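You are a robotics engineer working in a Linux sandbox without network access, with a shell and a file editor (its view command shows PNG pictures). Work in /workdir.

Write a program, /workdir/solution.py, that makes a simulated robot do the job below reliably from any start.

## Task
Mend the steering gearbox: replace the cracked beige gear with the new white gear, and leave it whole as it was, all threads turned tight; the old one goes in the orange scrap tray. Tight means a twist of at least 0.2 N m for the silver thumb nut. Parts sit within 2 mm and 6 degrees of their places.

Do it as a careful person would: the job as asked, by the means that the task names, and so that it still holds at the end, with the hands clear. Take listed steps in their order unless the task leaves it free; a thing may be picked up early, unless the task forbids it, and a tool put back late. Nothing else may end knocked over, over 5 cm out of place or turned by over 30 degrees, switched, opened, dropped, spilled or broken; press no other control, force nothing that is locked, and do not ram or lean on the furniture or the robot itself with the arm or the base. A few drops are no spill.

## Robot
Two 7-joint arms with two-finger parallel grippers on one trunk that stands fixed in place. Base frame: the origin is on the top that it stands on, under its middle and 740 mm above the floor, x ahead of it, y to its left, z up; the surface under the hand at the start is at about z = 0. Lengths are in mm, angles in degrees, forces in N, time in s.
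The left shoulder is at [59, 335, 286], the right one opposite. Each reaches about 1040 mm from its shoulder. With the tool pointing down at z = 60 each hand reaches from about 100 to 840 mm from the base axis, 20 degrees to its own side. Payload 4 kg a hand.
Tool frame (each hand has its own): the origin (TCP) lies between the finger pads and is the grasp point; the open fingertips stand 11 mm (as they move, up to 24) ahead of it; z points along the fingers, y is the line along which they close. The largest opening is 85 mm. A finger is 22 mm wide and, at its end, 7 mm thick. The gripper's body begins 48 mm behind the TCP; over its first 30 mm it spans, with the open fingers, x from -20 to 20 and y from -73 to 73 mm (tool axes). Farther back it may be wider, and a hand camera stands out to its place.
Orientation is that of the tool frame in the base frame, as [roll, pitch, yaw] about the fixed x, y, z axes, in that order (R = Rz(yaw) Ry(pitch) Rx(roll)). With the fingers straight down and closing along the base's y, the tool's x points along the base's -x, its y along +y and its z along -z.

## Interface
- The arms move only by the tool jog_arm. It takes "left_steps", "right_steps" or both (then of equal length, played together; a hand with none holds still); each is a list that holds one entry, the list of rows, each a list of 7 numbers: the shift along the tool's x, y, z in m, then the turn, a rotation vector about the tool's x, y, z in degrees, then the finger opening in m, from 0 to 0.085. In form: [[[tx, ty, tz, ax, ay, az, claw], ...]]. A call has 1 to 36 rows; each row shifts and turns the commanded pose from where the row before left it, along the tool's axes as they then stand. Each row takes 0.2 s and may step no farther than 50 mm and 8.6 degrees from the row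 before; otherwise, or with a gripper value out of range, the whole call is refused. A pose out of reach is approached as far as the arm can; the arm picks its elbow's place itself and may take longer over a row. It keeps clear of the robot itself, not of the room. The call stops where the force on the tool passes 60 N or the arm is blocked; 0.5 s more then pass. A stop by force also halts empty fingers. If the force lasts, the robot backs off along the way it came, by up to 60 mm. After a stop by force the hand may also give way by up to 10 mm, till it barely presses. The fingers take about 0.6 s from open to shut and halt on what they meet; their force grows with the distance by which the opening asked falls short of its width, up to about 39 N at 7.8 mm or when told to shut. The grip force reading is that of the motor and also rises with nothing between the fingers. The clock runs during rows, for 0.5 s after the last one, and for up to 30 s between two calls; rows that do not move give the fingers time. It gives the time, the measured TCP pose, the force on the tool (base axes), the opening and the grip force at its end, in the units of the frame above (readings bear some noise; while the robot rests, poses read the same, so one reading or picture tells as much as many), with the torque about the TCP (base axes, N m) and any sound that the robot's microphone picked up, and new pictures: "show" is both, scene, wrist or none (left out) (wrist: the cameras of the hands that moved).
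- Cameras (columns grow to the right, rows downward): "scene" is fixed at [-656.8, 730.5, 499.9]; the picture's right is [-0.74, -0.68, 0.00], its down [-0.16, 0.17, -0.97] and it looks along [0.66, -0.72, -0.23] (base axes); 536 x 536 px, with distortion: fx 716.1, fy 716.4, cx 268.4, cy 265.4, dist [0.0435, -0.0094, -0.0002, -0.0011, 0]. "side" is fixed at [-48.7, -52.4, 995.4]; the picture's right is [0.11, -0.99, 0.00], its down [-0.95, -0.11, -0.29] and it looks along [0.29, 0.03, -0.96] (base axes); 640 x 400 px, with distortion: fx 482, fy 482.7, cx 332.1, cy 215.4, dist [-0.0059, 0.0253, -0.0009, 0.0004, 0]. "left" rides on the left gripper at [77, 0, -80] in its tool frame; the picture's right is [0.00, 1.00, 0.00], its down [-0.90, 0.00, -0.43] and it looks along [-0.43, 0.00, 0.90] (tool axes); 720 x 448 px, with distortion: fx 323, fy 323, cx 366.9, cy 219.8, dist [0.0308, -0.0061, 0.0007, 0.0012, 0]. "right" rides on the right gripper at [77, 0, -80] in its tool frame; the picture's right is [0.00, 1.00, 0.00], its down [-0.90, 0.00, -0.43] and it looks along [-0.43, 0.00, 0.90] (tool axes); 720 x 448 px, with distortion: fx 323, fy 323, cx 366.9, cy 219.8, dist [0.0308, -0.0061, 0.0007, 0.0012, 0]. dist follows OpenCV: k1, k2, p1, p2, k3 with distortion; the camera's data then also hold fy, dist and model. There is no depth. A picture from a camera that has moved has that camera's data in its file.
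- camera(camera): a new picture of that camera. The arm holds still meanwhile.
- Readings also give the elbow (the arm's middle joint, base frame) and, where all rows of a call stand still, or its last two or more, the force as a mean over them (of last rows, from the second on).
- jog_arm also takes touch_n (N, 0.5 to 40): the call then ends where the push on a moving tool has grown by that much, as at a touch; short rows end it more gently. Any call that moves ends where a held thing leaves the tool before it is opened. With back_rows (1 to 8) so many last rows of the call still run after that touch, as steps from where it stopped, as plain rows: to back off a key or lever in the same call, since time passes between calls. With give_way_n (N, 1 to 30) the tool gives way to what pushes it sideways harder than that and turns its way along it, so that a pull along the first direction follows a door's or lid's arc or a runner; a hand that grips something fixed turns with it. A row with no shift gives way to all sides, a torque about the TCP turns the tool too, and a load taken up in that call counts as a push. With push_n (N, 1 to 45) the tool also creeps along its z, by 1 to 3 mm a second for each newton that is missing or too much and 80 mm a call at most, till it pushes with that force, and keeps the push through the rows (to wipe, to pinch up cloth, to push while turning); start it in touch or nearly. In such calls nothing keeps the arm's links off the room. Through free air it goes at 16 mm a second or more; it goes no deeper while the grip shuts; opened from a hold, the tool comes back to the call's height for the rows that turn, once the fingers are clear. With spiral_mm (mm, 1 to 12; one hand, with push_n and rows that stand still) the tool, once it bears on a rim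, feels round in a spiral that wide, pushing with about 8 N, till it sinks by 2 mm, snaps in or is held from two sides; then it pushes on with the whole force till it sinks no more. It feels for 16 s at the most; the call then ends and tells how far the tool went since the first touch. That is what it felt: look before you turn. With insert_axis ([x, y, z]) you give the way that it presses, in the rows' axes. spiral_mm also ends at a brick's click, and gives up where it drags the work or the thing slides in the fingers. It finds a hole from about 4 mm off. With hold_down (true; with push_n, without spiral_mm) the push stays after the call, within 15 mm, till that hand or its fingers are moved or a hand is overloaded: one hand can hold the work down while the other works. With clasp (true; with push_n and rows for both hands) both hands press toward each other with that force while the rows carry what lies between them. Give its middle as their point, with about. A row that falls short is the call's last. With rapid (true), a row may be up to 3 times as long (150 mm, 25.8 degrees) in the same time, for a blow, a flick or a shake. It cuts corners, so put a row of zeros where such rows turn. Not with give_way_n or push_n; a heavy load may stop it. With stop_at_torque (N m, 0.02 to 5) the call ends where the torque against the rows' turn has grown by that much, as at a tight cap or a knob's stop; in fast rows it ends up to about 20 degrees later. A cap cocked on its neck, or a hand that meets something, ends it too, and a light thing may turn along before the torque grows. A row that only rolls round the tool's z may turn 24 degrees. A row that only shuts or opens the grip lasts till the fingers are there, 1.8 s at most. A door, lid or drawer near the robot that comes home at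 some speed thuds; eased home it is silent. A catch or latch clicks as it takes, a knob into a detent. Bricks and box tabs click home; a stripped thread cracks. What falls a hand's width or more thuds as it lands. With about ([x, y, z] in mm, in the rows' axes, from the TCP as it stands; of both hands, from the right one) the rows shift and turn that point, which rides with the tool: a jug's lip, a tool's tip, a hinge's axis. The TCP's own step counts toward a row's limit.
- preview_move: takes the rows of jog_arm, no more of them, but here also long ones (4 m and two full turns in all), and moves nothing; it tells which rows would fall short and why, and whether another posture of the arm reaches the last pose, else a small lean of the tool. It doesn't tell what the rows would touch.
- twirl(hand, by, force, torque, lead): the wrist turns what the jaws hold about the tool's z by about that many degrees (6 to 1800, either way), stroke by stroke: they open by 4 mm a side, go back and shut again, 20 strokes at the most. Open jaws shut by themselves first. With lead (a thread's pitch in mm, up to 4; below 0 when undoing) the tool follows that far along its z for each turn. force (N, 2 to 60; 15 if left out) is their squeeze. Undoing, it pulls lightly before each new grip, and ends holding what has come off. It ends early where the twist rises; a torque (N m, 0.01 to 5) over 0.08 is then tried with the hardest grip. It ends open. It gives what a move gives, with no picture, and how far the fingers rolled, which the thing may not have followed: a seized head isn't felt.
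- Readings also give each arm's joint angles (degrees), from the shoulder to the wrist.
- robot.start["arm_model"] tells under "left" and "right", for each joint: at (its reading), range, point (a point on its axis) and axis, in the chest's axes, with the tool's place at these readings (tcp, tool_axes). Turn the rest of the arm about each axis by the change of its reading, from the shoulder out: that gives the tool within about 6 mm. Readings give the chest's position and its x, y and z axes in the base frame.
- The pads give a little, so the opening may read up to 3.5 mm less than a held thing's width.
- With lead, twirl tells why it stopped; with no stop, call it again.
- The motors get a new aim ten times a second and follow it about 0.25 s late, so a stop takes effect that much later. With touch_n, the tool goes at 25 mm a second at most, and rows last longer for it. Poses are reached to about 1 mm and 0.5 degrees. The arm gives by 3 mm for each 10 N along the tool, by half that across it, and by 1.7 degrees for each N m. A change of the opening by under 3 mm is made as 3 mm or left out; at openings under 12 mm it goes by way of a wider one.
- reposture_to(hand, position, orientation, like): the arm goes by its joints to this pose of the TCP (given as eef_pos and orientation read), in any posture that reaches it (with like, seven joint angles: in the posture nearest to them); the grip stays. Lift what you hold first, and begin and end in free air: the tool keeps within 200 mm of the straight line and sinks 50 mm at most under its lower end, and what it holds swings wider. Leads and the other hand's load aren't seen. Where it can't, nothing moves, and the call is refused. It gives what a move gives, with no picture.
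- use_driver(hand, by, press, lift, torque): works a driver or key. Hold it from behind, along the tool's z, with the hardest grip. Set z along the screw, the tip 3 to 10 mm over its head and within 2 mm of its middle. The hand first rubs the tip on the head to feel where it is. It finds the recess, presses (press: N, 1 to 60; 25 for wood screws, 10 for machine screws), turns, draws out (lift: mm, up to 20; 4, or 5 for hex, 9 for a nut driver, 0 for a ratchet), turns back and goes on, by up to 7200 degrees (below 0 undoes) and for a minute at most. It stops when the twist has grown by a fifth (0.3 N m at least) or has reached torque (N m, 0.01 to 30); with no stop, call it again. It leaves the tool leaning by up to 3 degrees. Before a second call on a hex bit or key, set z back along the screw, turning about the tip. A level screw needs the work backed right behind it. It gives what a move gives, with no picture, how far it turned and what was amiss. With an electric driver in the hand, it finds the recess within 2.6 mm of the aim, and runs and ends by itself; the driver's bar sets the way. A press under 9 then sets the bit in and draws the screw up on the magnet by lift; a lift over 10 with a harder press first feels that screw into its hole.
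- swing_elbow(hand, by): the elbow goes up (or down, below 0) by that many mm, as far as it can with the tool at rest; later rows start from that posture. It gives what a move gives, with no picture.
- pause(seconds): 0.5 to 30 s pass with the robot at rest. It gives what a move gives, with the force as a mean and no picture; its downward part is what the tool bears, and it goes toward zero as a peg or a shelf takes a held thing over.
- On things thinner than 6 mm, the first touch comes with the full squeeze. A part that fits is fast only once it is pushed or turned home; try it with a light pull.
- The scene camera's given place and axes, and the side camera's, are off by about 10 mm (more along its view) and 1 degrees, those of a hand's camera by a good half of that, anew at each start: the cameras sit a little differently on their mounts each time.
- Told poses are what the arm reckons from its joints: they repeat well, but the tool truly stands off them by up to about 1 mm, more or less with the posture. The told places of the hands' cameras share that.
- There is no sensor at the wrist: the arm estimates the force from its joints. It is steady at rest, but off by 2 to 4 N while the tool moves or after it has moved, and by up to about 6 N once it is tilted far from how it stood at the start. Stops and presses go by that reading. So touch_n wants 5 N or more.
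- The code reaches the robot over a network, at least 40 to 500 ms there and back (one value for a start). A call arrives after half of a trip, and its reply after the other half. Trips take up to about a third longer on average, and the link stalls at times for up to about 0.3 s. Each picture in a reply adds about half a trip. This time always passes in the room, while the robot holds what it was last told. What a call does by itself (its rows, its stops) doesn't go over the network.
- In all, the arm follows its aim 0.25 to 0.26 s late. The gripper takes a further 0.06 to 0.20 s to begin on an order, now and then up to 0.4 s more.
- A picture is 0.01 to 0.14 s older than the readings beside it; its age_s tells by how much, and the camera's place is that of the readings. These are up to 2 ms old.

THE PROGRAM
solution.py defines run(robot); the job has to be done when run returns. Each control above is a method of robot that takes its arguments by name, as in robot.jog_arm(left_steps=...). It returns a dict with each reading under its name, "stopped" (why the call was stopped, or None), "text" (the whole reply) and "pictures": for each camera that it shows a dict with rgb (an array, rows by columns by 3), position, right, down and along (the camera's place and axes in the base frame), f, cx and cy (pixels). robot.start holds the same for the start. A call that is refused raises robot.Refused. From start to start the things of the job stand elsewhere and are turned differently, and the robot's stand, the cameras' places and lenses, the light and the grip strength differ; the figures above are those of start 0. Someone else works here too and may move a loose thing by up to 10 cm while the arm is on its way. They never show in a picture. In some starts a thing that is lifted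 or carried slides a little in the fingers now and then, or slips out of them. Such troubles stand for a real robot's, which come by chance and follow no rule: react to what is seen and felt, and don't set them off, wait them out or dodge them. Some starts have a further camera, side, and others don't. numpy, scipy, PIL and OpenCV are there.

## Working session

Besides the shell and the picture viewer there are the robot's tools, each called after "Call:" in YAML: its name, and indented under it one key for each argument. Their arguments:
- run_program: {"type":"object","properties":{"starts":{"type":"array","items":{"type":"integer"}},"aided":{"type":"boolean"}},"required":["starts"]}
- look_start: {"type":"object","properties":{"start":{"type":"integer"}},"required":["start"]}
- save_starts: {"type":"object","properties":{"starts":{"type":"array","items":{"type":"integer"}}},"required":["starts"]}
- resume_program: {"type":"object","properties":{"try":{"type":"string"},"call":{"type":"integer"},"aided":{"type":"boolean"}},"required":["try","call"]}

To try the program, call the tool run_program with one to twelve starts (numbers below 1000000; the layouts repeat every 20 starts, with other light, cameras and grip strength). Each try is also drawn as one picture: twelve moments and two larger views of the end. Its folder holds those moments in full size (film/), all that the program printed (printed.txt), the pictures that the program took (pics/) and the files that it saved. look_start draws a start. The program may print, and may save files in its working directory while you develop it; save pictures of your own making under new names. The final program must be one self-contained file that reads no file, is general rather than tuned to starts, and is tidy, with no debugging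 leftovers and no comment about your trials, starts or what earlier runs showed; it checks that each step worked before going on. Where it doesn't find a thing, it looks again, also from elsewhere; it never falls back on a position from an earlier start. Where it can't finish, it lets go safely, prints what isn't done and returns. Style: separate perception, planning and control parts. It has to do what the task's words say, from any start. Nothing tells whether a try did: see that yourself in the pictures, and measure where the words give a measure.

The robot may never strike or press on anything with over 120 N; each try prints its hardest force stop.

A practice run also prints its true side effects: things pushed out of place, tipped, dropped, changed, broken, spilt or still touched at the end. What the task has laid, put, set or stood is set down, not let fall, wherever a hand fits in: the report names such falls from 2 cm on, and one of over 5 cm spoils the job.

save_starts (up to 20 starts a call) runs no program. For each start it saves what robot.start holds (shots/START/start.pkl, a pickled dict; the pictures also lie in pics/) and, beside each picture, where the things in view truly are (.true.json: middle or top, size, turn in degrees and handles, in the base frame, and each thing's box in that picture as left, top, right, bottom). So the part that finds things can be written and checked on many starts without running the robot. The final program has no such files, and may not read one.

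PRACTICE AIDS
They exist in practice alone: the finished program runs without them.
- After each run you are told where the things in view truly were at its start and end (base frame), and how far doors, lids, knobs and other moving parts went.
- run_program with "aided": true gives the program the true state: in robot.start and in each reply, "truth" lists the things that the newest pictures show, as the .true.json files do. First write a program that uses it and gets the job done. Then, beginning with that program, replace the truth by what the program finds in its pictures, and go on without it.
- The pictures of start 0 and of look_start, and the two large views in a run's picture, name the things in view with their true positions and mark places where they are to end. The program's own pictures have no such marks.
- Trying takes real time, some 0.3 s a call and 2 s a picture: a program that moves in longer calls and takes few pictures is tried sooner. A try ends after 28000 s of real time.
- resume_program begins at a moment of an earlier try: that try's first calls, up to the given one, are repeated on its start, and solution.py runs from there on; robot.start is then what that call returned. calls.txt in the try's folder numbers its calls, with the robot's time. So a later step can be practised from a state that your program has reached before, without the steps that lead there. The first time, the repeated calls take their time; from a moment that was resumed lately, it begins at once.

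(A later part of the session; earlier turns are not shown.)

```bash
cd /workdir; cat /tmp/t/plan3.py; cat /tmp/t/plan.py; ps aux | grep plan3 | head; wc -l src/*.py
```

```text
import sys,time; sys.path.insert(0,'/tmp/t')
from plan import *
def layout(seed):
    r=np.random.default_rng(seed)
    while 1:
        g=np.array([r.choice([150,150,150,200,200,250,300]),r.choice(np.arange(-365,340,50))],float)
        box=Place(np.append(g,0),90); A=Assembly(box,[]); S=stand_solids()
        d=lambda p,sol:min(s.distance(np.array([[*p,5.]]))[0] for s in sol)
        if min(d(box.point(uv)[:2],S[-2:]) for uv in ((0,0),(100,0),(-100,0)))<(80 if g[0]<290 else 0): continue
        for _ in range(50):
            if r.random()<0.6: t,ty=g+(0,-275),-90.
            else: t,ty=g+turned((r.uniform(170,280),0),r.uniform(0,360)),r.uniform(0,360)
            lf=g+(r.uniform(215,325),r.uniform(-110,110)); lf[0]=max(lf[0],420); ly=-90+r.uniform(-18,18); L=Prism(lf,(225,115),0,0,100,ly)
            w=g+turned((r.uniform(100,290),0),r.uniform(0,360))
            tp=Place(np.append(t,0),ty); corners=[tp.point(uv)[:2] for uv in grid((-70,0,70),(-55,0,55))]
            if min(d(c,[*S,A.hull,L]) for c in corners)<12 or t[0]<100 or abs(t[1])>600: continue
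            if d(w,[*S,A.hull,L,*tray_solids(tp)])<50 or w[0]<-10 or w[0]>480 or abs(w[1])>600: continue
            if min(d(box.point(uv)[:2],[L]) for uv in grid((-100,100),(-50,50)))<40: continue
            return {'silver bridge plate':dict(centre=g),'orange scrap tray':dict(centre=t,yaw=ty),'gearbox leaflet':dict(centre=lf,yaw=ly),'new white gear':dict(centre=w,yaw=r.uniform(0,360))}
def one(seed):
    T=layout(seed); t=time.time()
    try: res=dry(0,T)
    except Exception as e: res='FAIL setup '+repr(e)
    head=' '.join(f"{k.split()[-1][:4]}{np.round(v['centre']).astype(int).tolist()}".replace(' ','') for k,v in T.items())
    return f"{seed} {head} | "+(res[-150:] if 'FAIL' in res or 'Traceback' in res else 'ok '+res[-7:])+f' {time.time()-t:.0f}s'
if __name__=='__main__':
    from multiprocessing import Pool
    a=sys.argv[1:]; seeds=range(int(a[1]),int(a[2])) if a[0]=='r' else map(int,a)
    for r in Pool(2).imap(one,seeds): print(r,flush=True)
"""whole job on true layouts, with perception and touch stubbed"""
import sys,time,traceback; sys.path.insert(0,'/workdir')
from core import *
import core
from fake import Fake
def dry(n,move=None):
    f=Fake(n); T=move or {t['name']:t for t in f.truth}; f.note=lambda *a:None
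    RNG=np.random.default_rng(int(time.time()*1000)%100000); m=Mechanic(f); P=m.planner; out=[]
    b=T['silver bridge plate']; box=Place(np.array([*b['centre'][:2],0.]),90); m.gearbox={h:box for h in HANDS}
    tr=T.get('orange scrap tray',dict(centre=[box.foot[0],box.foot[1]-275],yaw=90)); m.put(m.tray,Place(np.array([*tr['centre'][:2],0.]),tr['yaw']))
    lf=T['gearbox leaflet']; P.solids['gearbox']=[Assembly(box,m.things)]
    P.solids['unknown']=[Prism(lf['centre'],(225,115-75*z/265),0,0,z+30,lf['yaw']) for z in range(0,265,30)]+[Prism((-250,0),(140,900),0,0,280),Prism((800,0),(220,900),0,0,280),Prism((0,900),(900,230),0,0,280),Prism((0,-900),(900,230),0,0,280)]
    w=T['new white gear']; m.put(m.new,Place(np.array([*w['centre'][:2],0.]),w['yaw']))
    m.rests={h:rest_pose(h,box.foot) for h in HANDS}
    for h in HANDS:
        a=m.arms[h]; a.move(ready_pose(h)); P.solids[h]=a.solids()
        def lower(pose,force=7,a=a):
            sd=sys._getframe(1).f_code.co_name=='set_down'
            a.move(backed_off(pose,9) if sd else pose); return sd
        a.solids=lambda a=a:arm_solids(a.hand,a.reading('joint angles')[0]+RNG.uniform(-50,50),a.reading('elbow'),a.pose)
        a.lower=lower; a.withstands=lambda t:True; a.reposture=lambda p,a=a:(out.append('REPOST'),a.move(p))
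    for h in HANDS: m.travel(h,m.rests[h])
    m.rest()
    m.look=lambda:True; m.close_on=lambda *a:m.arm.grip(0); m.confirm_true_in_grip=m.confirm_held=lambda:0; m.map_unknown=lambda:None
    def sight(v,t,near): 
        if v: t.lost=False
        return bool(v)
    m.sight=sight
    def cs(p): p.seated=True
    m.confirm_seated=cs; core.lies_in_tray=lambda *a:True; m.sight_lying=lambda p,n:(setattr(p,'lost',False),True)[1]; m.thread_holds=lambda:m.bridge.seated and m.new.seated
    sd,lf_=m.set_down,m.lift
    def set_down(p,fl,sl): out.append(f'>{p[:2].round().astype(int).tolist()}'.replace(' ','')+(f'L{p[4]:.0f}' if abs(p[4])>1 else '')); sd(p,fl,sl)
    def lift(part,pl,g): out.append(f'{part.name[:3]}:{g.hand[0]}'+(f'(l{g.pose[4]:.0f}s{g.slant:.0f})' if g.pose[4] or g.slant else '')); lf_(part,pl,g)
    m.set_down,m.lift=set_down,lift
    try:
        for words,step,args in list(m.steps())[2:]: step(*args)
    except Trouble as e: out.append('FAIL '+words+': '+str(e))
    except Exception: out.append(traceback.format_exc())
    return ' '.join(out)+f" t={f.s['t']:.0f}"
def one(n):
    t=time.time(); return f'{n} {dry(n)} {time.time()-t:.0f}s'
if __name__=='__main__':
    from multiprocessing import Pool
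    for r in Pool(2).imap(one,map(int,sys.argv[1:])): print(r,flush=True)
agent    10209  0.0  0.1   5260  4200 ?        S    22:12   0:00 sh -c python3 /tmp/t/plan.py 3 8 13 3 8 13 3 8 13 6 6 11 11 0 1 2 4 5 7 9 10 12 14 15 16 17 18 19 > /tmp/t/plan1.out; python3 /tmp/t/plan3.py r 200 300 > /tmp/t/plan3.out
agent    10267  0.0  0.0   4320  2628 ?        S    22:20   0:00 grep plan3
    45 src/dev_collect.py
    53 src/dev_drop.py
    49 src/dev_drop2.py
    34 src/dev_rec.py
    21 src/dev_resume.py
   210 src/p0_model.py
   340 src/p1_perception.py
   329 src/p1b_tumbled.py
   608 src/p2_planning.py
   170 src/p3_control.py
   687 src/p4_job.py
  2546 total
```

```bash
cd /workdir; cat src/p0_model.py src/p2_planning.py
```

```text
"""Mend the steering gearbox.

The thumb nuts, the bridge plate and the red and blue gears come off and are laid on the
mat, the cracked gear goes in the scrap tray, and the gearbox is built up again round the
new gear.

Lengths are in mm and angles in degrees, in the base frame. A hand's pose is the vector
[x, y, z, heading, lean, tip]: heading is the bearing of the tool's x (the camera's side),
lean tilts the fingers from straight down toward that side, about their closing line, and
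tip then tilts them about the tool's x.
"""
import itertools
from contextlib import contextmanager, suppress
from dataclasses import dataclass, replace

import cv2
import numpy as np
from scipy import ndimage, optimize
from scipy.spatial.transform import Rotation


# ======================================================================================
# The robot and the parts
# ======================================================================================

HANDS = ("left", "right")
SIDE = {"left": 1, "right": -1}
SHOULDER = {hand: np.array([60.0, 330.0 * SIDE[hand], 286.0]) for hand in HANDS}
UPPER_ARM, FOREARM, WRIST_TO_TCP = 421.0, 314.0, 310.0
CAMERA_IN_TOOL = np.array([77.0, 0.0, -80.0])
WIDE_OPEN = 85.0
UP, TWIST, LEAN = np.eye(6)[2:5]     # unit changes of a pose

# Along (u) and across (v) the gearbox, from the middle of the bridge; +u is its T end.
STUDS = ((77.0, 32.0), (77.0, -32.0), (-79.0, 0.0))
MOTOR_SHAFT, INPUT_SHAFT = (73.0, 0.0), (35.65, 0.0)
MIDDLE_SHAFT, OUTPUT_SHAFT = (-1.7, 0.0), (-39.0, 0.0)
STUD_TOP, SHAFT_TOP, BORE = 112.0, 97.0, 3.3
# The gearbox's tabs, base and deck lie round one middle; each is (half size, bottom, top).
FRAME_MIDDLE = (5.0, 0.0)
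FRAME = (((120, 12), 0, 6), ((100, 50), 0, 6), ((94, 42), 50, 54))
WHEEL_TEETH, PINION_TEETH = 26, 11
THREAD_PITCH, THREAD_TURNS = 1.0, 6.0
TRAY_SIZE, TRAY_FLOOR = (140.0, 110.0), 4.0


@dataclass(frozen=True)
class Kind:
    """The shape of a part, what marks it in a picture, and how it is gripped."""
    colour: str
    height: float
    outline: tuple          # strokes (from, to, radius) that cover it, seen from above
    outline_height: float
    marks: tuple = ()       # circles (place, radii) on its top face
    width: float = 0.0      # between the fingers
    opening: float = 0.0    # of the fingers on their way to it
    grip_height: float = 0.0  # of the TCP over its foot
    grip_at: float = 0.0    # of the TCP along its u
    grip_turns: tuple = ()  # headings, from its yaw, with a firm grip; any, if empty
    teeth: tuple = ()       # rings (number, radius, height) of teeth
    discs: tuple = ()       # (radius, bottom, top) that a round part is made of, widest first

    @property
    def is_round(self):
        return bool(self.discs)

    @property
    def radius(self):
        return max(np.hypot(*end) + r for a, b, r in self.outline for end in (a, b))

    def distance(self, uv):
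        """How far points (u, v) lie outside the outline."""
        gaps = []
        for a, b, radius in self.outline:
            along, offset = np.subtract(b, a), uv - np.array(a)
            share = np.clip(offset @ along / max(along @ along, 1e-9), 0, 1)
            gaps.append(np.linalg.norm(offset - share[..., None] * along, axis=-1) - radius)
        return np.min(gaps, axis=0)

    def apart(self, one, other):
        """How far the marks on its two faces move, at the most, between two places."""
        return max(np.linalg.norm(one.point(uv, height) - other.point(uv, height))
                   for uv, _ in self.marks for height in (0, self.height))


MIDDLE = (0.0, 0.0)
WHEEL, PINION = (WHEEL_TEETH, 26.0, 8.0), (PINION_TEETH, 11.3, 20.0)


def double_gear(colour):
    """A wheel under a pinion. It is gripped with a pinion tooth square to a finger."""
    turns = tuple(90.0 + np.arange(2 * PINION_TEETH) * 180.0 / PINION_TEETH)
    return Kind(colour, 20.0, ((MIDDLE, MIDDLE, 28.0),), 8.0, ((MIDDLE, (3.3,)),),
                25.7, 38.0, 33.5, grip_turns=turns, teeth=(WHEEL, PINION),
                discs=((28.0, 0.0, 8.0), (13.0, 8.0, 20.0)))


NUT = Kind("white", 16.0, ((MIDDLE, MIDDLE, 12.5),), 12.0, ((MIDDLE, (12.2, 3.4)),),
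           24.6, 35.0, 27.5, discs=((12.3, 7.0, 16.0), (6.5, 0.0, 7.0)))
OUTPUT_GEAR = Kind("red", 34.0, ((MIDDLE, MIDDLE, 28.0),), 8.0, ((MIDDLE, (7.5, 3.3)),),
                   16.1, 30.0, 41.0, teeth=(WHEEL,), discs=((28.0, 0.0, 8.0), (8.0, 8.0, 34.0)))
BRIDGE = Kind("white", 8.0, (((-77.0, 0.0), (77.0, 0.0), 14.0), (STUDS[0], STUDS[1], 11.0)), 6.0,
              tuple((place, (3.7,)) for place in STUDS + (INPUT_SHAFT, MIDDLE_SHAFT))
              + ((OUTPUT_SHAFT, (8.7,)),),
              28.1, 44.0, 24.8, grip_at=15.0, grip_turns=(0.0, 180.0))
TRAY = Kind("orange", 30.0, tuple(((-56.0, v), (56.0, v), 14.0) for v in np.linspace(-41, 41, 6)), 22.0)


@dataclass
class Place:
    """Where a thing stands: the middle of its foot, and the bearing of its u.

    A gear's u passes through a gap of its wheel and a tooth of its pinion."""
    foot: np.ndarray
    yaw: float = 0.0
    tumbled: np.ndarray = None  # its axes, where it does not stand upright

    @property
    def axes(self):
        if self.tumbled is None:
            return Rotation.from_euler("z", self.yaw, degrees=True).as_matrix()
        return self.tumbled

    def point(self, uv, height=0.0):
        return self.foot + self.axes @ (*uv, height)


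@dataclass(eq=False)
class Part:
    """A loose thing, and what is known of it."""
    name: str
    kind: Kind
    seat_uv: tuple = None   # its place in the gearbox
    seat_height: float = 0.0
    seated: bool = False
    seat_yaw: float = 0.0   # from the gearbox's u
    first_yaw: float = None  # of a gear, as it meshed before the job
    rise: float = 0.0       # of a nut, up its thread
    hand: str = None        # the one that turns a nut
    place: Place = None     # where it was last seen or put, when out of the gearbox
    lost: bool = False      # it has left the fingers, somewhere near that place

    def seat(self, gearbox):
        return Place(gearbox.point(self.seat_uv, self.seat_height + self.rise),
                     gearbox.yaw + self.seat_yaw)


class Trouble(Exception):
    """A step did not work out."""


class OutOfReach(Trouble):
    """A hand has fallen short of a pose."""


def wrap(angle, period=360.0):
    return (angle + period / 2) % period - period / 2


def bearing(vector):
    return np.degrees(np.arctan2(vector[..., 1], vector[..., 0]))


def turned(uv, angle):
    """The flat vectors uv, turned counter-clockwise by the angles."""
    uv = np.asarray(uv, float)
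    c, s = np.cos(np.radians(angle)), np.sin(np.radians(angle))
    return np.stack([c * uv[..., 0] - s * uv[..., 1], s * uv[..., 0] + c * uv[..., 1]], -1)


def tool_axes(poses):
    """Rotation matrices of poses; their columns are the tool's x, y and z."""
    heading, lean, tip = np.radians(poses[..., 3]), *np.radians([poses[..., 4:5], poses[..., 5:6]])
    c, s, zero = np.cos(heading), np.sin(heading), np.zeros_like(heading)
    out, across, down = np.stack([c, s, zero], -1), np.stack([s, -c, zero], -1), np.array([0, 0, -1])
    ahead = np.sin(lean) * out + np.cos(lean) * down
    return np.stack([np.cos(lean) * out - np.sin(lean) * down,
                     np.cos(tip) * across + np.sin(tip) * ahead,
                     np.cos(tip) * ahead - np.sin(tip) * across], -1)


def pose_of(position, axes):
    """The poses with these positions and tool axes."""
    lean, tip = np.arcsin(np.clip(axes[..., 2, 0], -1, 1)), np.arctan2(-axes[..., 2, 1], -axes[..., 2, 2])
    angles = np.stack([bearing(axes[..., 0]), np.degrees(lean), np.degrees(tip)], -1)
    return np.concatenate([position, angles], -1)


def upright(point, heading):
    return np.array([*point, heading, 0.0, 0.0])


def backed_off(poses, distance, slant=0.0):
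    """The poses, drawn back along the tool, or along a line that leans more by the slant."""
    poses = np.array(poses, float)
    poses[..., :3] -= distance * tool_axes(poses + slant * LEAN)[..., 2]
    return poses


def at_height(poses, z):
    poses = np.array(poses, float)
    poses[..., 2] = z
    return poses


def grid(*axes):
    """Every combination of the values, one to a row."""
    return np.stack(np.meshgrid(*axes, indexing="ij"), -1).reshape(-1, len(axes)).astype(float)


# ======================================================================================
# Planning
# ======================================================================================

HOVER = 75.0         # how far the hand stands off a grip to look and to travel
LOW_HOVER = 45.0     # the same, over the gearbox
FINGERTIP = 23.5     # ahead of the TCP, with the fingers on a narrow part
MAX_ROLL = 135.0     # of the hand from the bearing of its arm
BENCH_DEPTH = 430.0  # beyond the gearbox; farther back the bench has a rail
PLAY = 16.0          # of the open fingers round a tumbled part
LEAN_RANGE = (-44, 64)  # that keeps the camera and its bracket off the mat
LEANS = (0, 6, -6, 11, -11, 17, -17, 24, -24, 32, -32)


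def box_distance(a, b):
    """The distance from a corner, given those from its two faces; below zero inside."""
    return np.hypot(np.maximum(a, 0), np.maximum(b, 0)) + np.minimum(np.maximum(a, b), 0)


@dataclass
class Prism:
    """An upright solid over a rectangle that is grown by the rounding."""
    middle: tuple
    half: tuple
    rounding: float
    bottom: float
    top: float
    yaw: float = 0.0

    def distance(self, points):
        q = np.abs(turned(points[..., :2] - self.middle[:2], -self.yaw)) - self.half
        flat, z = box_distance(q[..., 0], q[..., 1]) - self.rounding, points[..., 2]
        return box_distance(flat, np.maximum(self.bottom - z, z - self.top))


@dataclass
class Shape:
    """A part at a place, upright or tumbled."""
    kind: Kind
    place: Place

    def distance(self, points):
        kind, own = self.kind, (points - self.place.foot) @ self.place.axes
        flat, z = kind.distance(own[..., :2]) + kind.radius, own[..., 2]
        return np.min([box_distance(flat - radius, np.maximum(bottom - z, z - top))
                       for radius, bottom, top in kind.discs or [(kind.radius, 0, kind.height)]], axis=0)


@dataclass
class Rod:
    start: np.ndarray
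    end: np.ndarray
    radius: float

    def distance(self, points):
        along, offset = self.end - self.start, points - self.start
        share = np.clip(offset @ along / (along @ along), 0, 1)
        return np.linalg.norm(offset - share[..., None] * along, axis=-1) - self.radius


class Relief:
    """Things of unknown kind, given by their heights over the cells of the map."""

    def __init__(self, heights, known):
        """What stands on or by the known solids is left out; the rest is filled and widened."""
        cells = grid(MAP_X, MAP_Y, [4]).reshape(*heights.shape, 3)
        heights = np.where(np.min([solid.distance(cells) for solid in known], axis=0) < 22, 0, heights)
        heights = ndimage.grey_closing(heights, 3)
        heights = np.maximum(heights, ndimage.grey_dilation(heights, 5) - 60)
        levels = np.arange(0, MAP_TOP + 1, MAP_CELL)
        free = heights[..., None] <= levels
        self.field = MAP_CELL * np.where(free, ndimage.distance_transform_edt(free) - 0.5,
                                         0.5 - ndimage.distance_transform_edt(~free))

    def distance(self, points):
        cells = (points - (MAP_X[0], MAP_Y[0], 0)) / MAP_CELL
        inside = ndimage.map_coordinates(self.field, np.moveaxis(cells, -1, 0), order=1,
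                                         mode="nearest")
        return np.maximum(inside, points[..., 2] - MAP_TOP)


def stand_solids():
    """The fixed parts of the robot: its mast and the columns of its arms."""
    return [Prism(MIDDLE, (0, 0), 50, 0, 85), Prism((-17.5, 0), (92.5, 30), 0, 85, 112),
            Rod(np.array([0.0, 0, 108]), np.array([-155.0, 0, 750]), 22),
            *(Prism(SHOULDER[hand], (0, 0), 50, 0, 335) for hand in HANDS)]


def rail_solids(x):
    return [Prism((x + 500, 0), (500, 2000), 0, MAP_TOP, 2000)]


def arm_solids(hand, first_joint, elbow, pose):
    wrist = backed_off(pose, WRIST_TO_TCP)[:3]
    return [Prism(SHOULDER[hand], (26, 47), 20, 240, 335, -SIDE[hand] * first_joint),
            Rod(SHOULDER[hand] + (0, 0, 60), elbow, 52), Rod(elbow, wrist, 50),
            Rod(wrist, backed_off(pose, 60)[:3], 105)]


class Assembly:
    """The gearbox's frame, what stands in and on it, and those of the parts that are seated."""

    def __init__(self, place, parts):
        shafts = ((INPUT_SHAFT, 56), (MIDDLE_SHAFT, 66), (OUTPUT_SHAFT, 76))
        columns = [(MOTOR_SHAFT, 13, 66), (MOTOR_SHAFT, 28, 50),
                   *((post, 6, 50) for post in FRAME_MIDDLE + grid((-86, 86), (-34, 34))),
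                   *((shaft, *size) for shaft, collar in shafts for size in ((6, collar), (3, SHAFT_TOP))),
                   *((stud, *size) for stud in STUDS for size in ((7, 92), (3, STUD_TOP)))]
        middle = place.point(FRAME_MIDDLE)
        self.place, self.parts = place, parts
        self.hull = Prism(middle, (120, 50), 1, 0, 122, place.yaw)
        self.fixed = [*(Prism(middle, half, 1, *heights, place.yaw) for half, *heights in FRAME),
                      *(Prism(place.point(uv), (0, 0), radius, 0, top) for uv, radius, top in columns)]

    def distance(self, points):
        seated = [Shape(part.kind, part.seat(self.place)) for part in self.parts if part.seated]
        gaps = self.hull.distance(points)
        near = points[gaps < 80]
        gaps[gaps < 80] = np.min([solid.distance(near) for solid in self.fixed + seated], axis=0)
        return gaps


def tray_solids(place):
    half = np.divide(TRAY_SIZE, 2) - 4
    walls = [Prism(place.point(half * side), half * np.abs(side[::-1]), 4, 0, TRAY.height, place.yaw)
             for side in ((1, 0), (-1, 0), (0, 1), (0, -1))]
    return [Prism(place.foot, half, 4, 0, TRAY_FLOOR, place.yaw), *walls]


def fingertip(opening):
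    """How far the fingertips stand ahead of the TCP."""
    return FINGERTIP + 0.5 - 13 * (opening / WIDE_OPEN) ** 2.5


def hand_balls(opening):
    """Balls (x, y, z, radius) in the tool's frame that stand for the hand and its wrist."""
    half, knuckle = opening / 2, 64 + 9 * opening / WIDE_OPEN
    sides = np.array([-1, 1])
    return np.vstack([
        grid((-7, 7), sides * (half + 5), np.linspace(-12, fingertip(opening) - 4, 4), [5]),
        grid((-8, 8), sides * (half + 17), (-17, -32), [10]),
        grid((-10, 10), np.linspace(10 - knuckle, knuckle - 10, 7), (-53, -70), [12]),
        grid((71, 84, 96), (-8, 8), (-83, -95, -107), [10]),
        grid((-50, -36), (-10, 10), (-91, -103, -114), [10]),
        grid((50, 72), (-32, -11, 11, 32), [-157], [15]),
        grid([0], [0], np.linspace(-115, -WRIST_TO_TCP, 8), [46])])


def part_balls(kind):
    """Balls in the part's own frame along its edges."""
    rings = [((0, 0, z, 4), radius, 30 if radius > 20 else 60)
< truncated lines 362-554 >
...th[-1:])


def ways_between(hand, a, b):
    """Straight and round the arm's column; the hand turns evenly against its arm."""
    ends = np.array([a, b])
    count = 2 + int(np.linalg.norm((b - a)[:3]) / 70)
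    spokes = ends[:, :2] - SHOULDER[hand][:2]
    straight, round_about = np.linspace(a, b, count), np.linspace(a, b, count)
    round_about[:, :2] = SHOULDER[hand][:2] + turned(
        np.outer(np.linspace(*np.hypot(*spokes.T), count), (1, 0)), np.linspace(*bearing(spokes), count))
    rolls = np.linspace(*(ends[:, 3] - arm_bearing(hand, ends)), count)
    for way in (straight, round_about):
        way[1:-1, 3] = (arm_bearing(hand, way) + rolls)[1:-1]
    return straight, round_about


def crossings(hand, a, b, direct):
    """Ways from a to b, direct or by points ahead, turning on the way, after it or before it."""
    ways = list(ways_between(hand, a, b)) if direct else []
    for ahead in () if direct else grid((260, 390), (0, 250, -250)):
        via = upright((*ahead, max(a[2], b[2])), 0)
        via[3] = arm_bearing(hand, via) + np.mean([end[3] - arm_bearing(hand, end) for end in (a, b)])
        ways += [np.vstack([first, second[1:]]) for first in ways_between(hand, a, via)
                 for second in ways_between(hand, via, b)]
    for way in ways:
        yield way
        for kept in (a, b):
            yield np.vstack([a, np.column_stack([way[:, :3], np.tile(kept[3:], (len(way), 1))]), b])


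def ready_pose(hand):
    return upright((430, 480 * SIDE[hand], 380), 0)


def lookouts(hand):
    """Poses from which the hand's camera sees its side of the bench."""
    inner = ((430, 130 * SIDE[hand], 380), (290, 60 * SIDE[hand], 330))
    return [ready_pose(hand), *(upright(point, 0) for point in inner)]


def back_lookouts(gearbox):
    """Poses from which a camera looks down the front of what stands behind the gearbox."""
    return [upright(gearbox.foot + (250, y, 325), 0) for y in (110, -110)]


def rest_pose(hand, work):
    """Out to the hand's own side, with its arm pointing away from the work."""
    away = SIDE[hand] * bearing(SHOULDER[hand] - work)
    angle = SIDE[hand] * np.clip(away % 360, 60, 112)
    return upright((*(SHOULDER[hand][:2] + turned((420, 0), angle)), 335), angle)


def plain_posture(hand, pose):
    """The joint angles that reach an upright pose with the elbow straight up."""
    arm = backed_off(pose, WRIST_TO_TCP)[:3] - SHOULDER[hand]
    span, towards = np.linalg.norm(arm), bearing(arm)
    shoulder = np.degrees(np.arccos(arm[2] / span) - np.arccos(
        (UPPER_ARM ** 2 + span ** 2 - FOREARM ** 2) / (2 * UPPER_ARM * span)))
    elbow = np.degrees(np.arccos((span ** 2 - UPPER_ARM ** 2 - FOREARM ** 2) / (2 * UPPER_ARM * FOREARM)))
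    return [-SIDE[hand] * towards, shoulder, 0, elbow, 0, 180 - shoulder - elbow,
            -SIDE[hand] * (pose[3] - towards)]


class Planner:
    """Chooses poses and paths that a hand reaches and that keep it clear of the solids."""

    def __init__(self):
        everywhere = Prism(MIDDLE, (2000, 2000), 0, 0, MAP_TOP)
        self.solids = {"stand": stand_solids(), "rail": rail_solids(580), "unknown": [everywhere]}
        self.failures = []      # poses where a move has not worked out

    @contextmanager
    def attempt(self, pose):
        """Notes a pose as a failure if what is done there ends in trouble."""
        self.failures.append(pose)
        yield
        self.failures.pop()

    def shunning(self, poses, reach):
        """Costs for coming near the poses where a move has not worked out."""
        marks = np.array([(0, 0, 0), (40, 0, 0)])
        gaps = (np.linalg.norm(carried(poses, marks) - carried(pose, marks), axis=-1).max(-1)
                for pose in self.failures)
        return sum(40 * np.maximum(0, 1 - gap / reach) for gap in gaps)

    def distance(self, points, without=()):
        nearest = np.full(points.shape[:-1], np.inf)
        for name, solids in self.solids.items():
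            for solid in solids if name not in without else ():
                nearest = np.minimum(nearest, solid.distance(points))
        return nearest

    def clearance(self, hand, poses, balls, without=()):
        return (self.distance(carried(poses, balls), (hand, *without)) - balls[:, 3]).min(-1)

    def best(self, hand, poses, costs, balls, without=(), approach=0.0, slant=0.0,
             least=3.0, ample=25.0):
        """The cheapest pose that is free, and so is the approach to it, as (cost, pose)."""
        ways = np.stack([backed_off(poses, distance, slant)
                         for distance in np.linspace(0, approach, 1 + int(approach / 15))])
        margin = reach_margin(hand, ways).min(0)
        costs = costs + 0.3 * np.maximum(0, 40 - margin)
        order = [i for i in np.argsort(costs) if margin[i] >= 0 and np.isfinite(costs[i])]
        found = None
        for first in range(0, min(len(order), 1200), 30):
            some = order[first:first + 30]
            if found and found[0] <= costs[some[0]]:
                break
            room = self.clearance(hand, ways[:, some], balls, without).min(0)
            total = np.where(room >= least, costs[some] + 2 * np.maximum(0, ample - room), np.inf)
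            if total.min() < (found[0] if found else np.inf):
                found = total.min(), unwound(hand, poses[some[total.argmin()]])
        return found

    def route(self, hand, start, goal, balls):
        """Legs up, across and down, the lowest and plainest with room to spare; or None."""
        ends = np.array([start, unwound(hand, goal)])
        room_at_ends = self.clearance(hand, ends, balls)
        reach = min(0.0, reach_margin(hand, ends, MAX_ROLL + 15).min() - 1)
        least_lack, fallback = np.inf, None
        plans = grid(np.arange(ends[:, 2].min(), 430, 45), (True, False))
        for z, direct in sorted(plans.tolist(), key=lambda plan: plan[0] - 100 * plan[1]):
            up, down = at_height(ends, np.maximum(ends[:, 2], z))
            for across in crossings(hand, up, down, direct):
                legs = [[ends[0], up], across, [down, ends[1]]]
                poses = stepped(np.vstack(legs), 20, 10)
                if reach_margin(hand, poses, MAX_ROLL + 15).min() < reach:
                    continue
                away = np.linalg.norm(poses[:, None, :2] - ends[:, :2], axis=-1)
                wanted = np.minimum(20, (room_at_ends - 2 + 0.15 * away).min(1))
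                room = self.clearance(hand, poses, balls)
                lack = (wanted - room).max()
                if lack <= 0:
                    return legs
                if lack < least_lack and room.min() >= min(3, room_at_ends.min() - 2):
                    least_lack, fallback = lack, legs
        return fallback

    def viewpoint(self, hand, target, z, balls, heading, insist=0.02, askance=0.0, lean=0.0):
        """A pose at this height, with about this heading, that sees the target about that
        far to one side, as (cost, pose)."""
        spread = np.linspace(-0.9, 0.9, 19) * (z + 80 - target[2])
        headings = heading + np.arange(0, 360, 20)
        poses = grid(target[0] + spread, target[1] + spread, [z], headings, [lean], [0])
        seen = np.einsum("ni,nij->nj", target - poses[:, :3], tool_axes(poses)) - CAMERA_IN_TOOL
        inward = np.degrees(np.arctan2(-seen[:, 0], seen[:, 2]))
        aside = np.degrees(np.arctan2(seen[:, 1], seen[:, 2]))
        costs = np.abs(inward - 17) + np.abs(aside - askance) + insist * np.abs(wrap(poses[:, 3] - heading))
        costs[(inward < 5) | (inward > 40) | (np.abs(aside) > 30)] = np.inf
        return self.best(hand, poses, costs, balls, least=12)

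    def grasp(self, hand, part, place, leans, heading, without=(), axis=None):
        """The best grasp of a part that stands there, with the hand along the axis if given."""
        kind, options = part.kind, []
        headings = place.yaw + np.array(kind.grip_turns or np.arange(0, 360, 10.0))
        if axis is not None:
            headings = headings[np.abs(wrap(headings - axis, 180)) < 15]
        for lean, slant in sorted(grid(leans, (0, 15, -15)).tolist(), key=lambda o: np.abs(o).sum()):
            awkward = abs(lean) + abs(slant)
            if any(option.cost <= awkward for option in options):
                break
            every = unwound(hand, grip_poses(kind, place, headings, lean))
            for poses in [every] if kind.is_round else every[:, None]:
                costs = (awkward + 0.04 * np.abs(poses[:, 3] - heading)
                         + 0.04 * np.abs(poses[:, 3] - arm_bearing(hand, poses)))
                balls = Hold.of(kind, place, poses[0], kind.opening).balls
                found = self.best(hand, poses, costs, balls, (part.name, *without), HOVER, slant)
                if found:
                    options.append(Grasp(hand, found[1], kind.opening, kind.width, slant, found[0]))
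        return min(options, key=lambda option: option.cost, default=None)

    def pinch(self, hand, part):
        """The best grasp of a part, however it lies. The hand feels its way there, so it may
        enter the margin that the map leaves round unknown things."""
        options, (unknown,) = [], self.solids["unknown"]
        pinches = disc_pinches if part.kind.is_round else plate_pinches
        for width, poses, costs in pinches(part.kind, part.place):
            balls = hand_balls(width + PLAY)
            fit = ((poses[:, 4] > LEAN_RANGE[0] - 1) & (np.hypot(*poses[:, 4:].T) < 56)
                   & (lowest_point(poses, hand_balls(width)) > -0.5) & (lowest_point(poses, balls) > -2))
            poses, costs = poses[fit], costs[fit]
            ways = np.stack([backed_off(poses, distance) for distance in np.linspace(0, HOVER, 4)])
            room = (unknown.distance(carried(ways, balls)) - balls[:, 3]).min((0, 2))
            costs += (np.where(room > -2 * MAP_CELL, 4 * np.maximum(0, 5 - room), np.inf)
                      + self.shunning(poses, 50) + 0.3 * np.hypot(*poses[:, 4:].T)
                      + 0.04 * np.abs(wrap(poses[:, 3] - arm_bearing(hand, poses))))
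            found = self.best(hand, poses, costs, balls, ["unknown"], HOVER, least=1.5, ample=8)
            if found:
                options.append(Grasp(hand, found[1], width + PLAY, width, cost=found[0]))
        return min(options, key=lambda option: option.cost, default=None)

    def sweep(self, hand, foot, least):
        """The widest range of headings that the hand can turn through over a nut, with at
        least that much room."""
        middle = bearing(foot - SHOULDER[hand])
        poses = grid(*foot[:, None], middle + np.arange(1 - MAX_ROLL, MAX_ROLL, 4), [0], [0])
        ways = np.stack([backed_off(poses, NUT.grip_height + rise) for rise in (0, 8, LOW_HOVER)])
        room = self.clearance(hand, ways[:2], hand_balls(NUT.opening), ["gearbox"]).min(0)
        runs, count = ndimage.label((reach_margin(hand, ways).min(0) >= 0) & (room >= least))
        if not count:
            return None
        headings = poses[runs == 1 + np.bincount(runs)[1:].argmax(), 3]
        return (headings[0], headings[-1]) if headings[-1] - headings[0] >= 60 else None

    def parking(self, hand, hold, pose, taker=None, gap=24):
        """A pose near this one that stands the held part on free mat, where the taker's
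        hand can pick it up. What both hands reach is kept for handing over."""
        kind = hold.kind
        feet = grid(np.arange(120, 620, 20), np.arange(-700, 701, 20), [0])
        narrowest = max(radius for _, _, radius in kind.outline)
        feet = feet[self.distance(feet + (0, 0, 5), HANDS) >= narrowest + gap]
        grips = np.pad(feet + (0, 0, kind.grip_height), ((0, 0), (0, 3)))
        reaches = {h: np.minimum(*(reach_margin(h, backed_off(grips, d), 360) for d in (0, HOVER)))
                   for h in HANDS}
        reach = reaches[taker or hand]
        cramped = np.maximum(0, 80 - reach) + np.maximum(0, 110 - self.distance(feet + (0, 0, 105), HANDS))
        if not taker:
            cramped += 70 * (np.minimum(*reaches.values()) > 20)
        headings = np.arange(0, 360, 15.0)
        feet, cramped = (np.repeat(values[reach >= 15], len(headings), 0) for values in (feet, cramped))
        poses = unwound(hand, hold.poses_for(feet, np.resize(headings, len(feet))))
        costs = (0.3 * cramped + self.shunning(poses, 150)
                 + 0.06 * np.linalg.norm(poses[:, :2] - pose[:2], axis=1)
                 + 0.03 * np.abs(poses[:, 3] - pose[3])
                 + 0.06 * np.abs(poses[:, 3] - arm_bearing(hand, poses)))
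        usable = reach_margin(hand, poses) >= 20
        if len(kind.grip_turns) == 1:
            yaws = poses[:, 3] + hold.place_at(hold.poses_for(np.zeros(3), 0)[0]).yaw
            rolls = wrap(yaws + kind.grip_turns[0] - bearing(feet - SHOULDER[taker or hand]))
            usable &= np.abs(rolls) < MAX_ROLL - 30
        usable[usable] = self.clearance(hand, poses[usable], hold.part_balls[::3], HANDS) >= gap
        found = self.best(hand, poses[usable], costs[usable], hold.balls, (), HOVER, hold.slant,
                          least=0.6 * gap, ample=35)
        if not found and gap > 12:
            return self.parking(hand, hold, pose, taker, gap / 2)
        return found and found[1]

    def into_tray(self, hand, hold, tray, heading):
        """The best pose that stands the held part in the tray, coming from straight above and
        if need be a little tilted, as (cost, pose)."""
        slack = np.divide(TRAY_SIZE, 2) - hold.kind.radius - 14
        spots = grid(*(np.linspace(-s, s, 5) for s in slack), np.arange(0, 360, 15))
        feet = np.array([tray.point(uv, TRAY_FLOOR) for uv in spots[:, :2]])
        options = []
        for tilt in (0, 7, -7, 14, -14):
            if any(cost <= 2 * abs(tilt) for cost, _ in options):
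                break
            poses = unwound(hand, replace(hold, attitude=(tilt, 0)).poses_for(feet, spots[:, 2]))
            costs = 0.4 * np.hypot(*spots[:, :2].T) + 2 * abs(tilt) + 0.04 * np.abs(poses[:, 3] - heading)
            options += filter(None, [self.best(hand, poses, costs, hold.balls, ["tray"], HOVER, -tilt)])
        return min(options, key=lambda option: option[0], default=None)

    def onto_seat(self, hand, part, hold, gearbox, heading):
        """The pose that seats the held gear or bridge; a gear's wheel then meshes."""
        seat = part.seat(gearbox)
        turns = np.arange(WHEEL_TEETH) * 360 / WHEEL_TEETH if part.kind.teeth else np.zeros(1)
        headings = seat.yaw - hold.place_at(upright((0, 0, 0), 0)).yaw + turns
        poses = unwound(hand, hold.poses_for(seat.foot, headings))
        askew = np.abs(wrap(headings - gearbox.yaw, 180))
        costs = np.where(askew < 15, 0.3 * askew + 0.04 * np.abs(poses[:, 3] - heading), np.inf)
        found = self.best(hand, poses, costs, hand_balls(part.kind.opening), ["gearbox"], HOVER)
        return found and found[1]
```

```bash
cd /workdir; sed -n 148,350p src/p2_planning.py
```

```text
def part_balls(kind):
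    """Balls in the part's own frame along its edges."""
    rings = [((0, 0, z, 4), radius, 30 if radius > 20 else 60)
             for radius, bottom, top in kind.discs for z in {bottom + 4, max(bottom + 4, top - 4)}]
    rings = rings or [((*point, 4, 4), radius, 90) for a, b, radius in kind.outline
                      for point in np.linspace(a, b, 1 + int(np.hypot(*np.subtract(b, a)) / 20))]
    return np.vstack([middle + np.pad(turned((radius - 4, 0), np.arange(0, 360, step)), ((0, 0), (0, 2)))
                      for middle, radius, step in rings])


def carried(poses, balls):
    """Where the middles of balls in the tool's frame are at these poses."""
    return poses[..., None, :3] + balls[:, :3] @ np.swapaxes(tool_axes(poses), -1, -2)


def lowest_point(poses, balls):
    return (carried(poses, balls)[..., 2] - balls[:, 3]).min(-1)


@dataclass
class Hold:
    """How a part hangs in a hand, and how the hand sets it down."""
    kind: Kind
    foot: np.ndarray        # in the tool's frame
    axes: np.ndarray        # of the part, in the tool's frame
    opening: float          # that lets it go
    attitude: tuple         # lean and tip of the hand that sets it down
    sure: bool = True       # the part was upright when it was gripped

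    @staticmethod
    def of(kind, place, pose, opening):
        back = tool_axes(pose).T
        return Hold(kind, back @ (place.foot - pose[:3]), back @ place.axes, opening,
                    tuple(pose[4:]), place.tumbled is None)

    @property
    def is_plain(self):
        return self.sure and not any(self.attitude)

    @property
    def slant(self):
        """Of the hand's way to where it sets the part down: an unsure hold comes from above."""
        return 0.0 if self.sure else -self.attitude[0]

    @property
    def part_balls(self):
        balls = part_balls(self.kind)
        balls[:, :3] = self.foot + balls[:, :3] @ self.axes.T
        return balls

    @property
    def balls(self):
        return np.vstack([hand_balls(self.opening), self.part_balls])

    def place_at(self, pose):
        axes = tool_axes(pose)
        return Place(pose[:3] + axes @ self.foot, bearing(axes @ self.axes[:, 0]))

    def poses_for(self, feet, headings):
        """Poses with these headings that stand the part on these points."""
        level = np.array([0, 0, 0, 0, *self.attitude], float)
        poses = level + np.outer(headings, TWIST)
        poses[:, :2] = (feet - tool_axes(poses) @ self.foot)[:, :2]
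        poses[:, 2] = feet[..., 2] - min(lowest_point(level, self.part_balls),
                                         lowest_point(level, hand_balls(self.opening)) + 0.5)
        return poses

    def righted(self, reach=1.0):
        """The same hold, with the attitude that lets the part down lowest, and a round one most
        nearly upright, within that share of the range of leans."""
        def awkwardness(hold):
            pose = hold.poses_for(np.zeros(3), 0)[0]
            tilt = np.degrees(np.arccos(np.clip(tool_axes(pose)[2] @ hold.axes[:, 2], -1, 1)))
            height = carried(pose, hold.part_balls)[:, 2].mean()
            return height + 0.1 * np.hypot(*hold.attitude) + 0.8 * tilt * self.kind.is_round

        angles = np.arange(-36, 37, 4)
        attitudes = grid(np.linspace(*LEAN_RANGE, 28), [0]) if self.kind.is_round else grid(angles, angles)
        return min((replace(self, attitude=tuple(reach * pair)) for pair in attitudes), key=awkwardness)


@dataclass
class Grasp:
    hand: str
    pose: np.ndarray
    opening: float          # of the fingers on their way
    width: float            # between them once they are shut
    slant: float = 0.0      # of their way
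    cost: float = 0.0

    def before(self, distance):
        return backed_off(self.pose, distance, self.slant)

    def refitted(self, kind, place):
        """The same grasp of the part where it now stands, with the least change of heading."""
        changes = wrap(place.yaw + np.array(kind.grip_turns) - self.pose[3]) if kind.grip_turns else [0]
        heading = self.pose[3] + min(changes, key=abs)
        return replace(self, pose=grip_poses(kind, place, [heading], self.pose[4])[0])


def grip_poses(kind, place, headings, lean):
    """Poses that grip an upright part. A leaning pad has a low corner, which stays as high
    as a level pad's edge and comes near the part's middle."""
    touch = np.array([-np.clip(0.3 * lean, -6, 6), 0, FINGERTIP])
    height = kind.grip_height - FINGERTIP + (11 - abs(touch[0])) * abs(np.sin(np.radians(lean)))
    poses = grid(*place.point((kind.grip_at, 0), height)[:, None], headings, [lean], [0])
    poses[:, :3] -= tool_axes(poses) @ touch
    return poses


def pinch_axes(lines, swings):
    """Tool axes that close along the lines, swung about them from the steepest way down."""
    down = lines * lines[:, 2:] - (0, 0, 1) + 1e-6
    down /= np.linalg.norm(down, axis=-1, keepdims=True)
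    ahead = Rotation.from_rotvec(lines * swings[:, None], degrees=True).apply(down)
    return np.stack([np.cross(lines, ahead), lines, ahead], -1)


def plate_pinches(kind, place):
    """Ways to pinch a plate, across a stroke of its outline or by its faces, as (width, poses, costs)."""
    for a, b, radius in kind.outline:
        length = np.hypot(*np.subtract(b, a))
        along = np.subtract(b, a) / length
        middles = np.array([place.point(uv, kind.height / 2)
                            for uv in np.linspace(a - 6 * along, b + 6 * along, 1 + int(length / 8))])
        levers = np.linalg.norm((middles - place.point((kind.grip_at, 0)))[:, :2], axis=-1)
        across = np.append(turned(along, 90), 0)
        for width, line, depths, bother in ((2 * radius, across, (2.7, 6, 11), 0),
                                            (kind.height, (0, 0, 1), (-4, 1, 6), 10)):
            number, sign, swing, depth = grid(range(len(middles)), (1, -1), np.arange(-36, 37, 12), depths).T
            number, axes = number.astype(int), pinch_axes(np.outer(sign, place.axes @ line), swing)
            ahead = depth - 11 * np.abs(axes[..., 0] @ place.axes[:, 2]) - FINGERTIP
            poses = pose_of(middles[number] + axes[..., 2] * ahead[:, None], axes)
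            costs = bother + 0.15 * levers[number] + 0.7 * (depths[-1] - depth)
            for side in (1, -1):
                pad = grid((-9, 0, 9), [side * (width / 2 - 1)], FINGERTIP - np.array([1.5, 5, 9]))
                costs[Shape(kind, place).distance(carried(poses, pad)).min(-1) >= 0] = np.inf
            yield width, poses, costs


def disc_pinches(kind, place):
    """Ways to pinch a round part across one of its discs, as (width, poses, costs). What costs
    most is a tilt that the hand cannot take out by leaning."""
    for radius, bottom, top in kind.discs:
        if top - bottom < 8:
            continue
        width, heights = 2 * radius - 0.3, np.linspace(bottom + 3, top - 3, 2 + int((top - bottom) / 15))
        height, angle, swing, aside, depth = grid(heights, np.arange(0, 360, 15), np.arange(-55, 56, 11),
                                                  (-7, 0, 7), (3, 6, 10)).T
        axes = pinch_axes(turned((1, 0), angle) @ place.axes[:, :2].T, swing)
        touch = axes[..., 0] * aside[:, None] + axes[..., 2] * (fingertip(width) - depth)[:, None]
        poses = pose_of(place.foot + np.outer(height, place.axes[:, 2]) - touch, axes)
        outward, _, ahead = (place.axes[:, 2] @ axes).T
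        wanted = np.degrees(np.arctan2(outward, -ahead))
        lean = np.clip(wanted, *LEAN_RANGE)
        costs = np.abs(wanted - lean) + 0.2 * np.abs(lean) + 0.6 * np.abs(aside) + 1.2 * (10 - depth)
        yield width, poses, costs


def hover_over(foot):
    """How far over a place a part is carried: no higher than it takes to clear the studs."""
    return np.clip(STUD_TOP + 25 - foot[2], LOW_HOVER, HOVER)


def arm_bearing(hand, poses):
    return bearing(backed_off(poses, WRIST_TO_TCP)[..., :3] - SHOULDER[hand])


def unwound(hand, poses):
    """The same poses, with their headings within half a turn of the arm's bearing."""
    poses, middle = np.array(poses, float), arm_bearing(hand, poses)
    poses[..., 3] = middle + wrap(poses[..., 3] - middle)
    return poses


def reach_margin(hand, poses, max_roll=MAX_ROLL):
    """Roughly how many mm the poses lie inside what the arm reaches with its elbow up."""
    arm = backed_off(poses, WRIST_TO_TCP)[..., :3] - SHOULDER[hand]
    span, radial = np.linalg.norm(arm, axis=-1), np.hypot(arm[..., 0], arm[..., 1])
    corner = np.clip((FOREARM ** 2 + span ** 2 - UPPER_ARM ** 2) / (2 * FOREARM * span), -1, 1)
    slope = np.arctan2(arm[..., 2], radial) - np.arccos(corner)
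    forearm = np.concatenate([arm[..., :2] * (np.cos(slope) / radial)[..., None],
                              np.sin(slope)[..., None]], -1)
    bend = np.degrees(np.arccos(np.clip((forearm * tool_axes(poses)[..., 2]).sum(-1), -1, 1)))
    roll = np.abs(wrap(poses[..., 3] - bearing(arm)))
    return np.minimum.reduce([span - 255, 715 - span, radial - 140, 2 * (112 - bend),
                              2 * (max_roll - roll), 2 * (140 - np.abs(bearing(arm)))])


def stepped(path, shift, turn):
    """The poses along a path of straight legs, at most that far apart, less the first."""
    steps = []
    for a, b in zip(path, path[1:]):
        count = max(np.linalg.norm((b - a)[:3]) / shift, np.abs((b - a)[3:]).sum() / turn)
        steps.extend(np.linspace(a, b, 1 + int(np.ceil(count)))[1:])
    return np.array(steps or path[-1:])


def ways_between(hand, a, b):
    """Straight and round the arm's column; the hand turns evenly against its arm."""
    ends = np.array([a, b])
    count = 2 + int(np.linalg.norm((b - a)[:3]) / 70)
```

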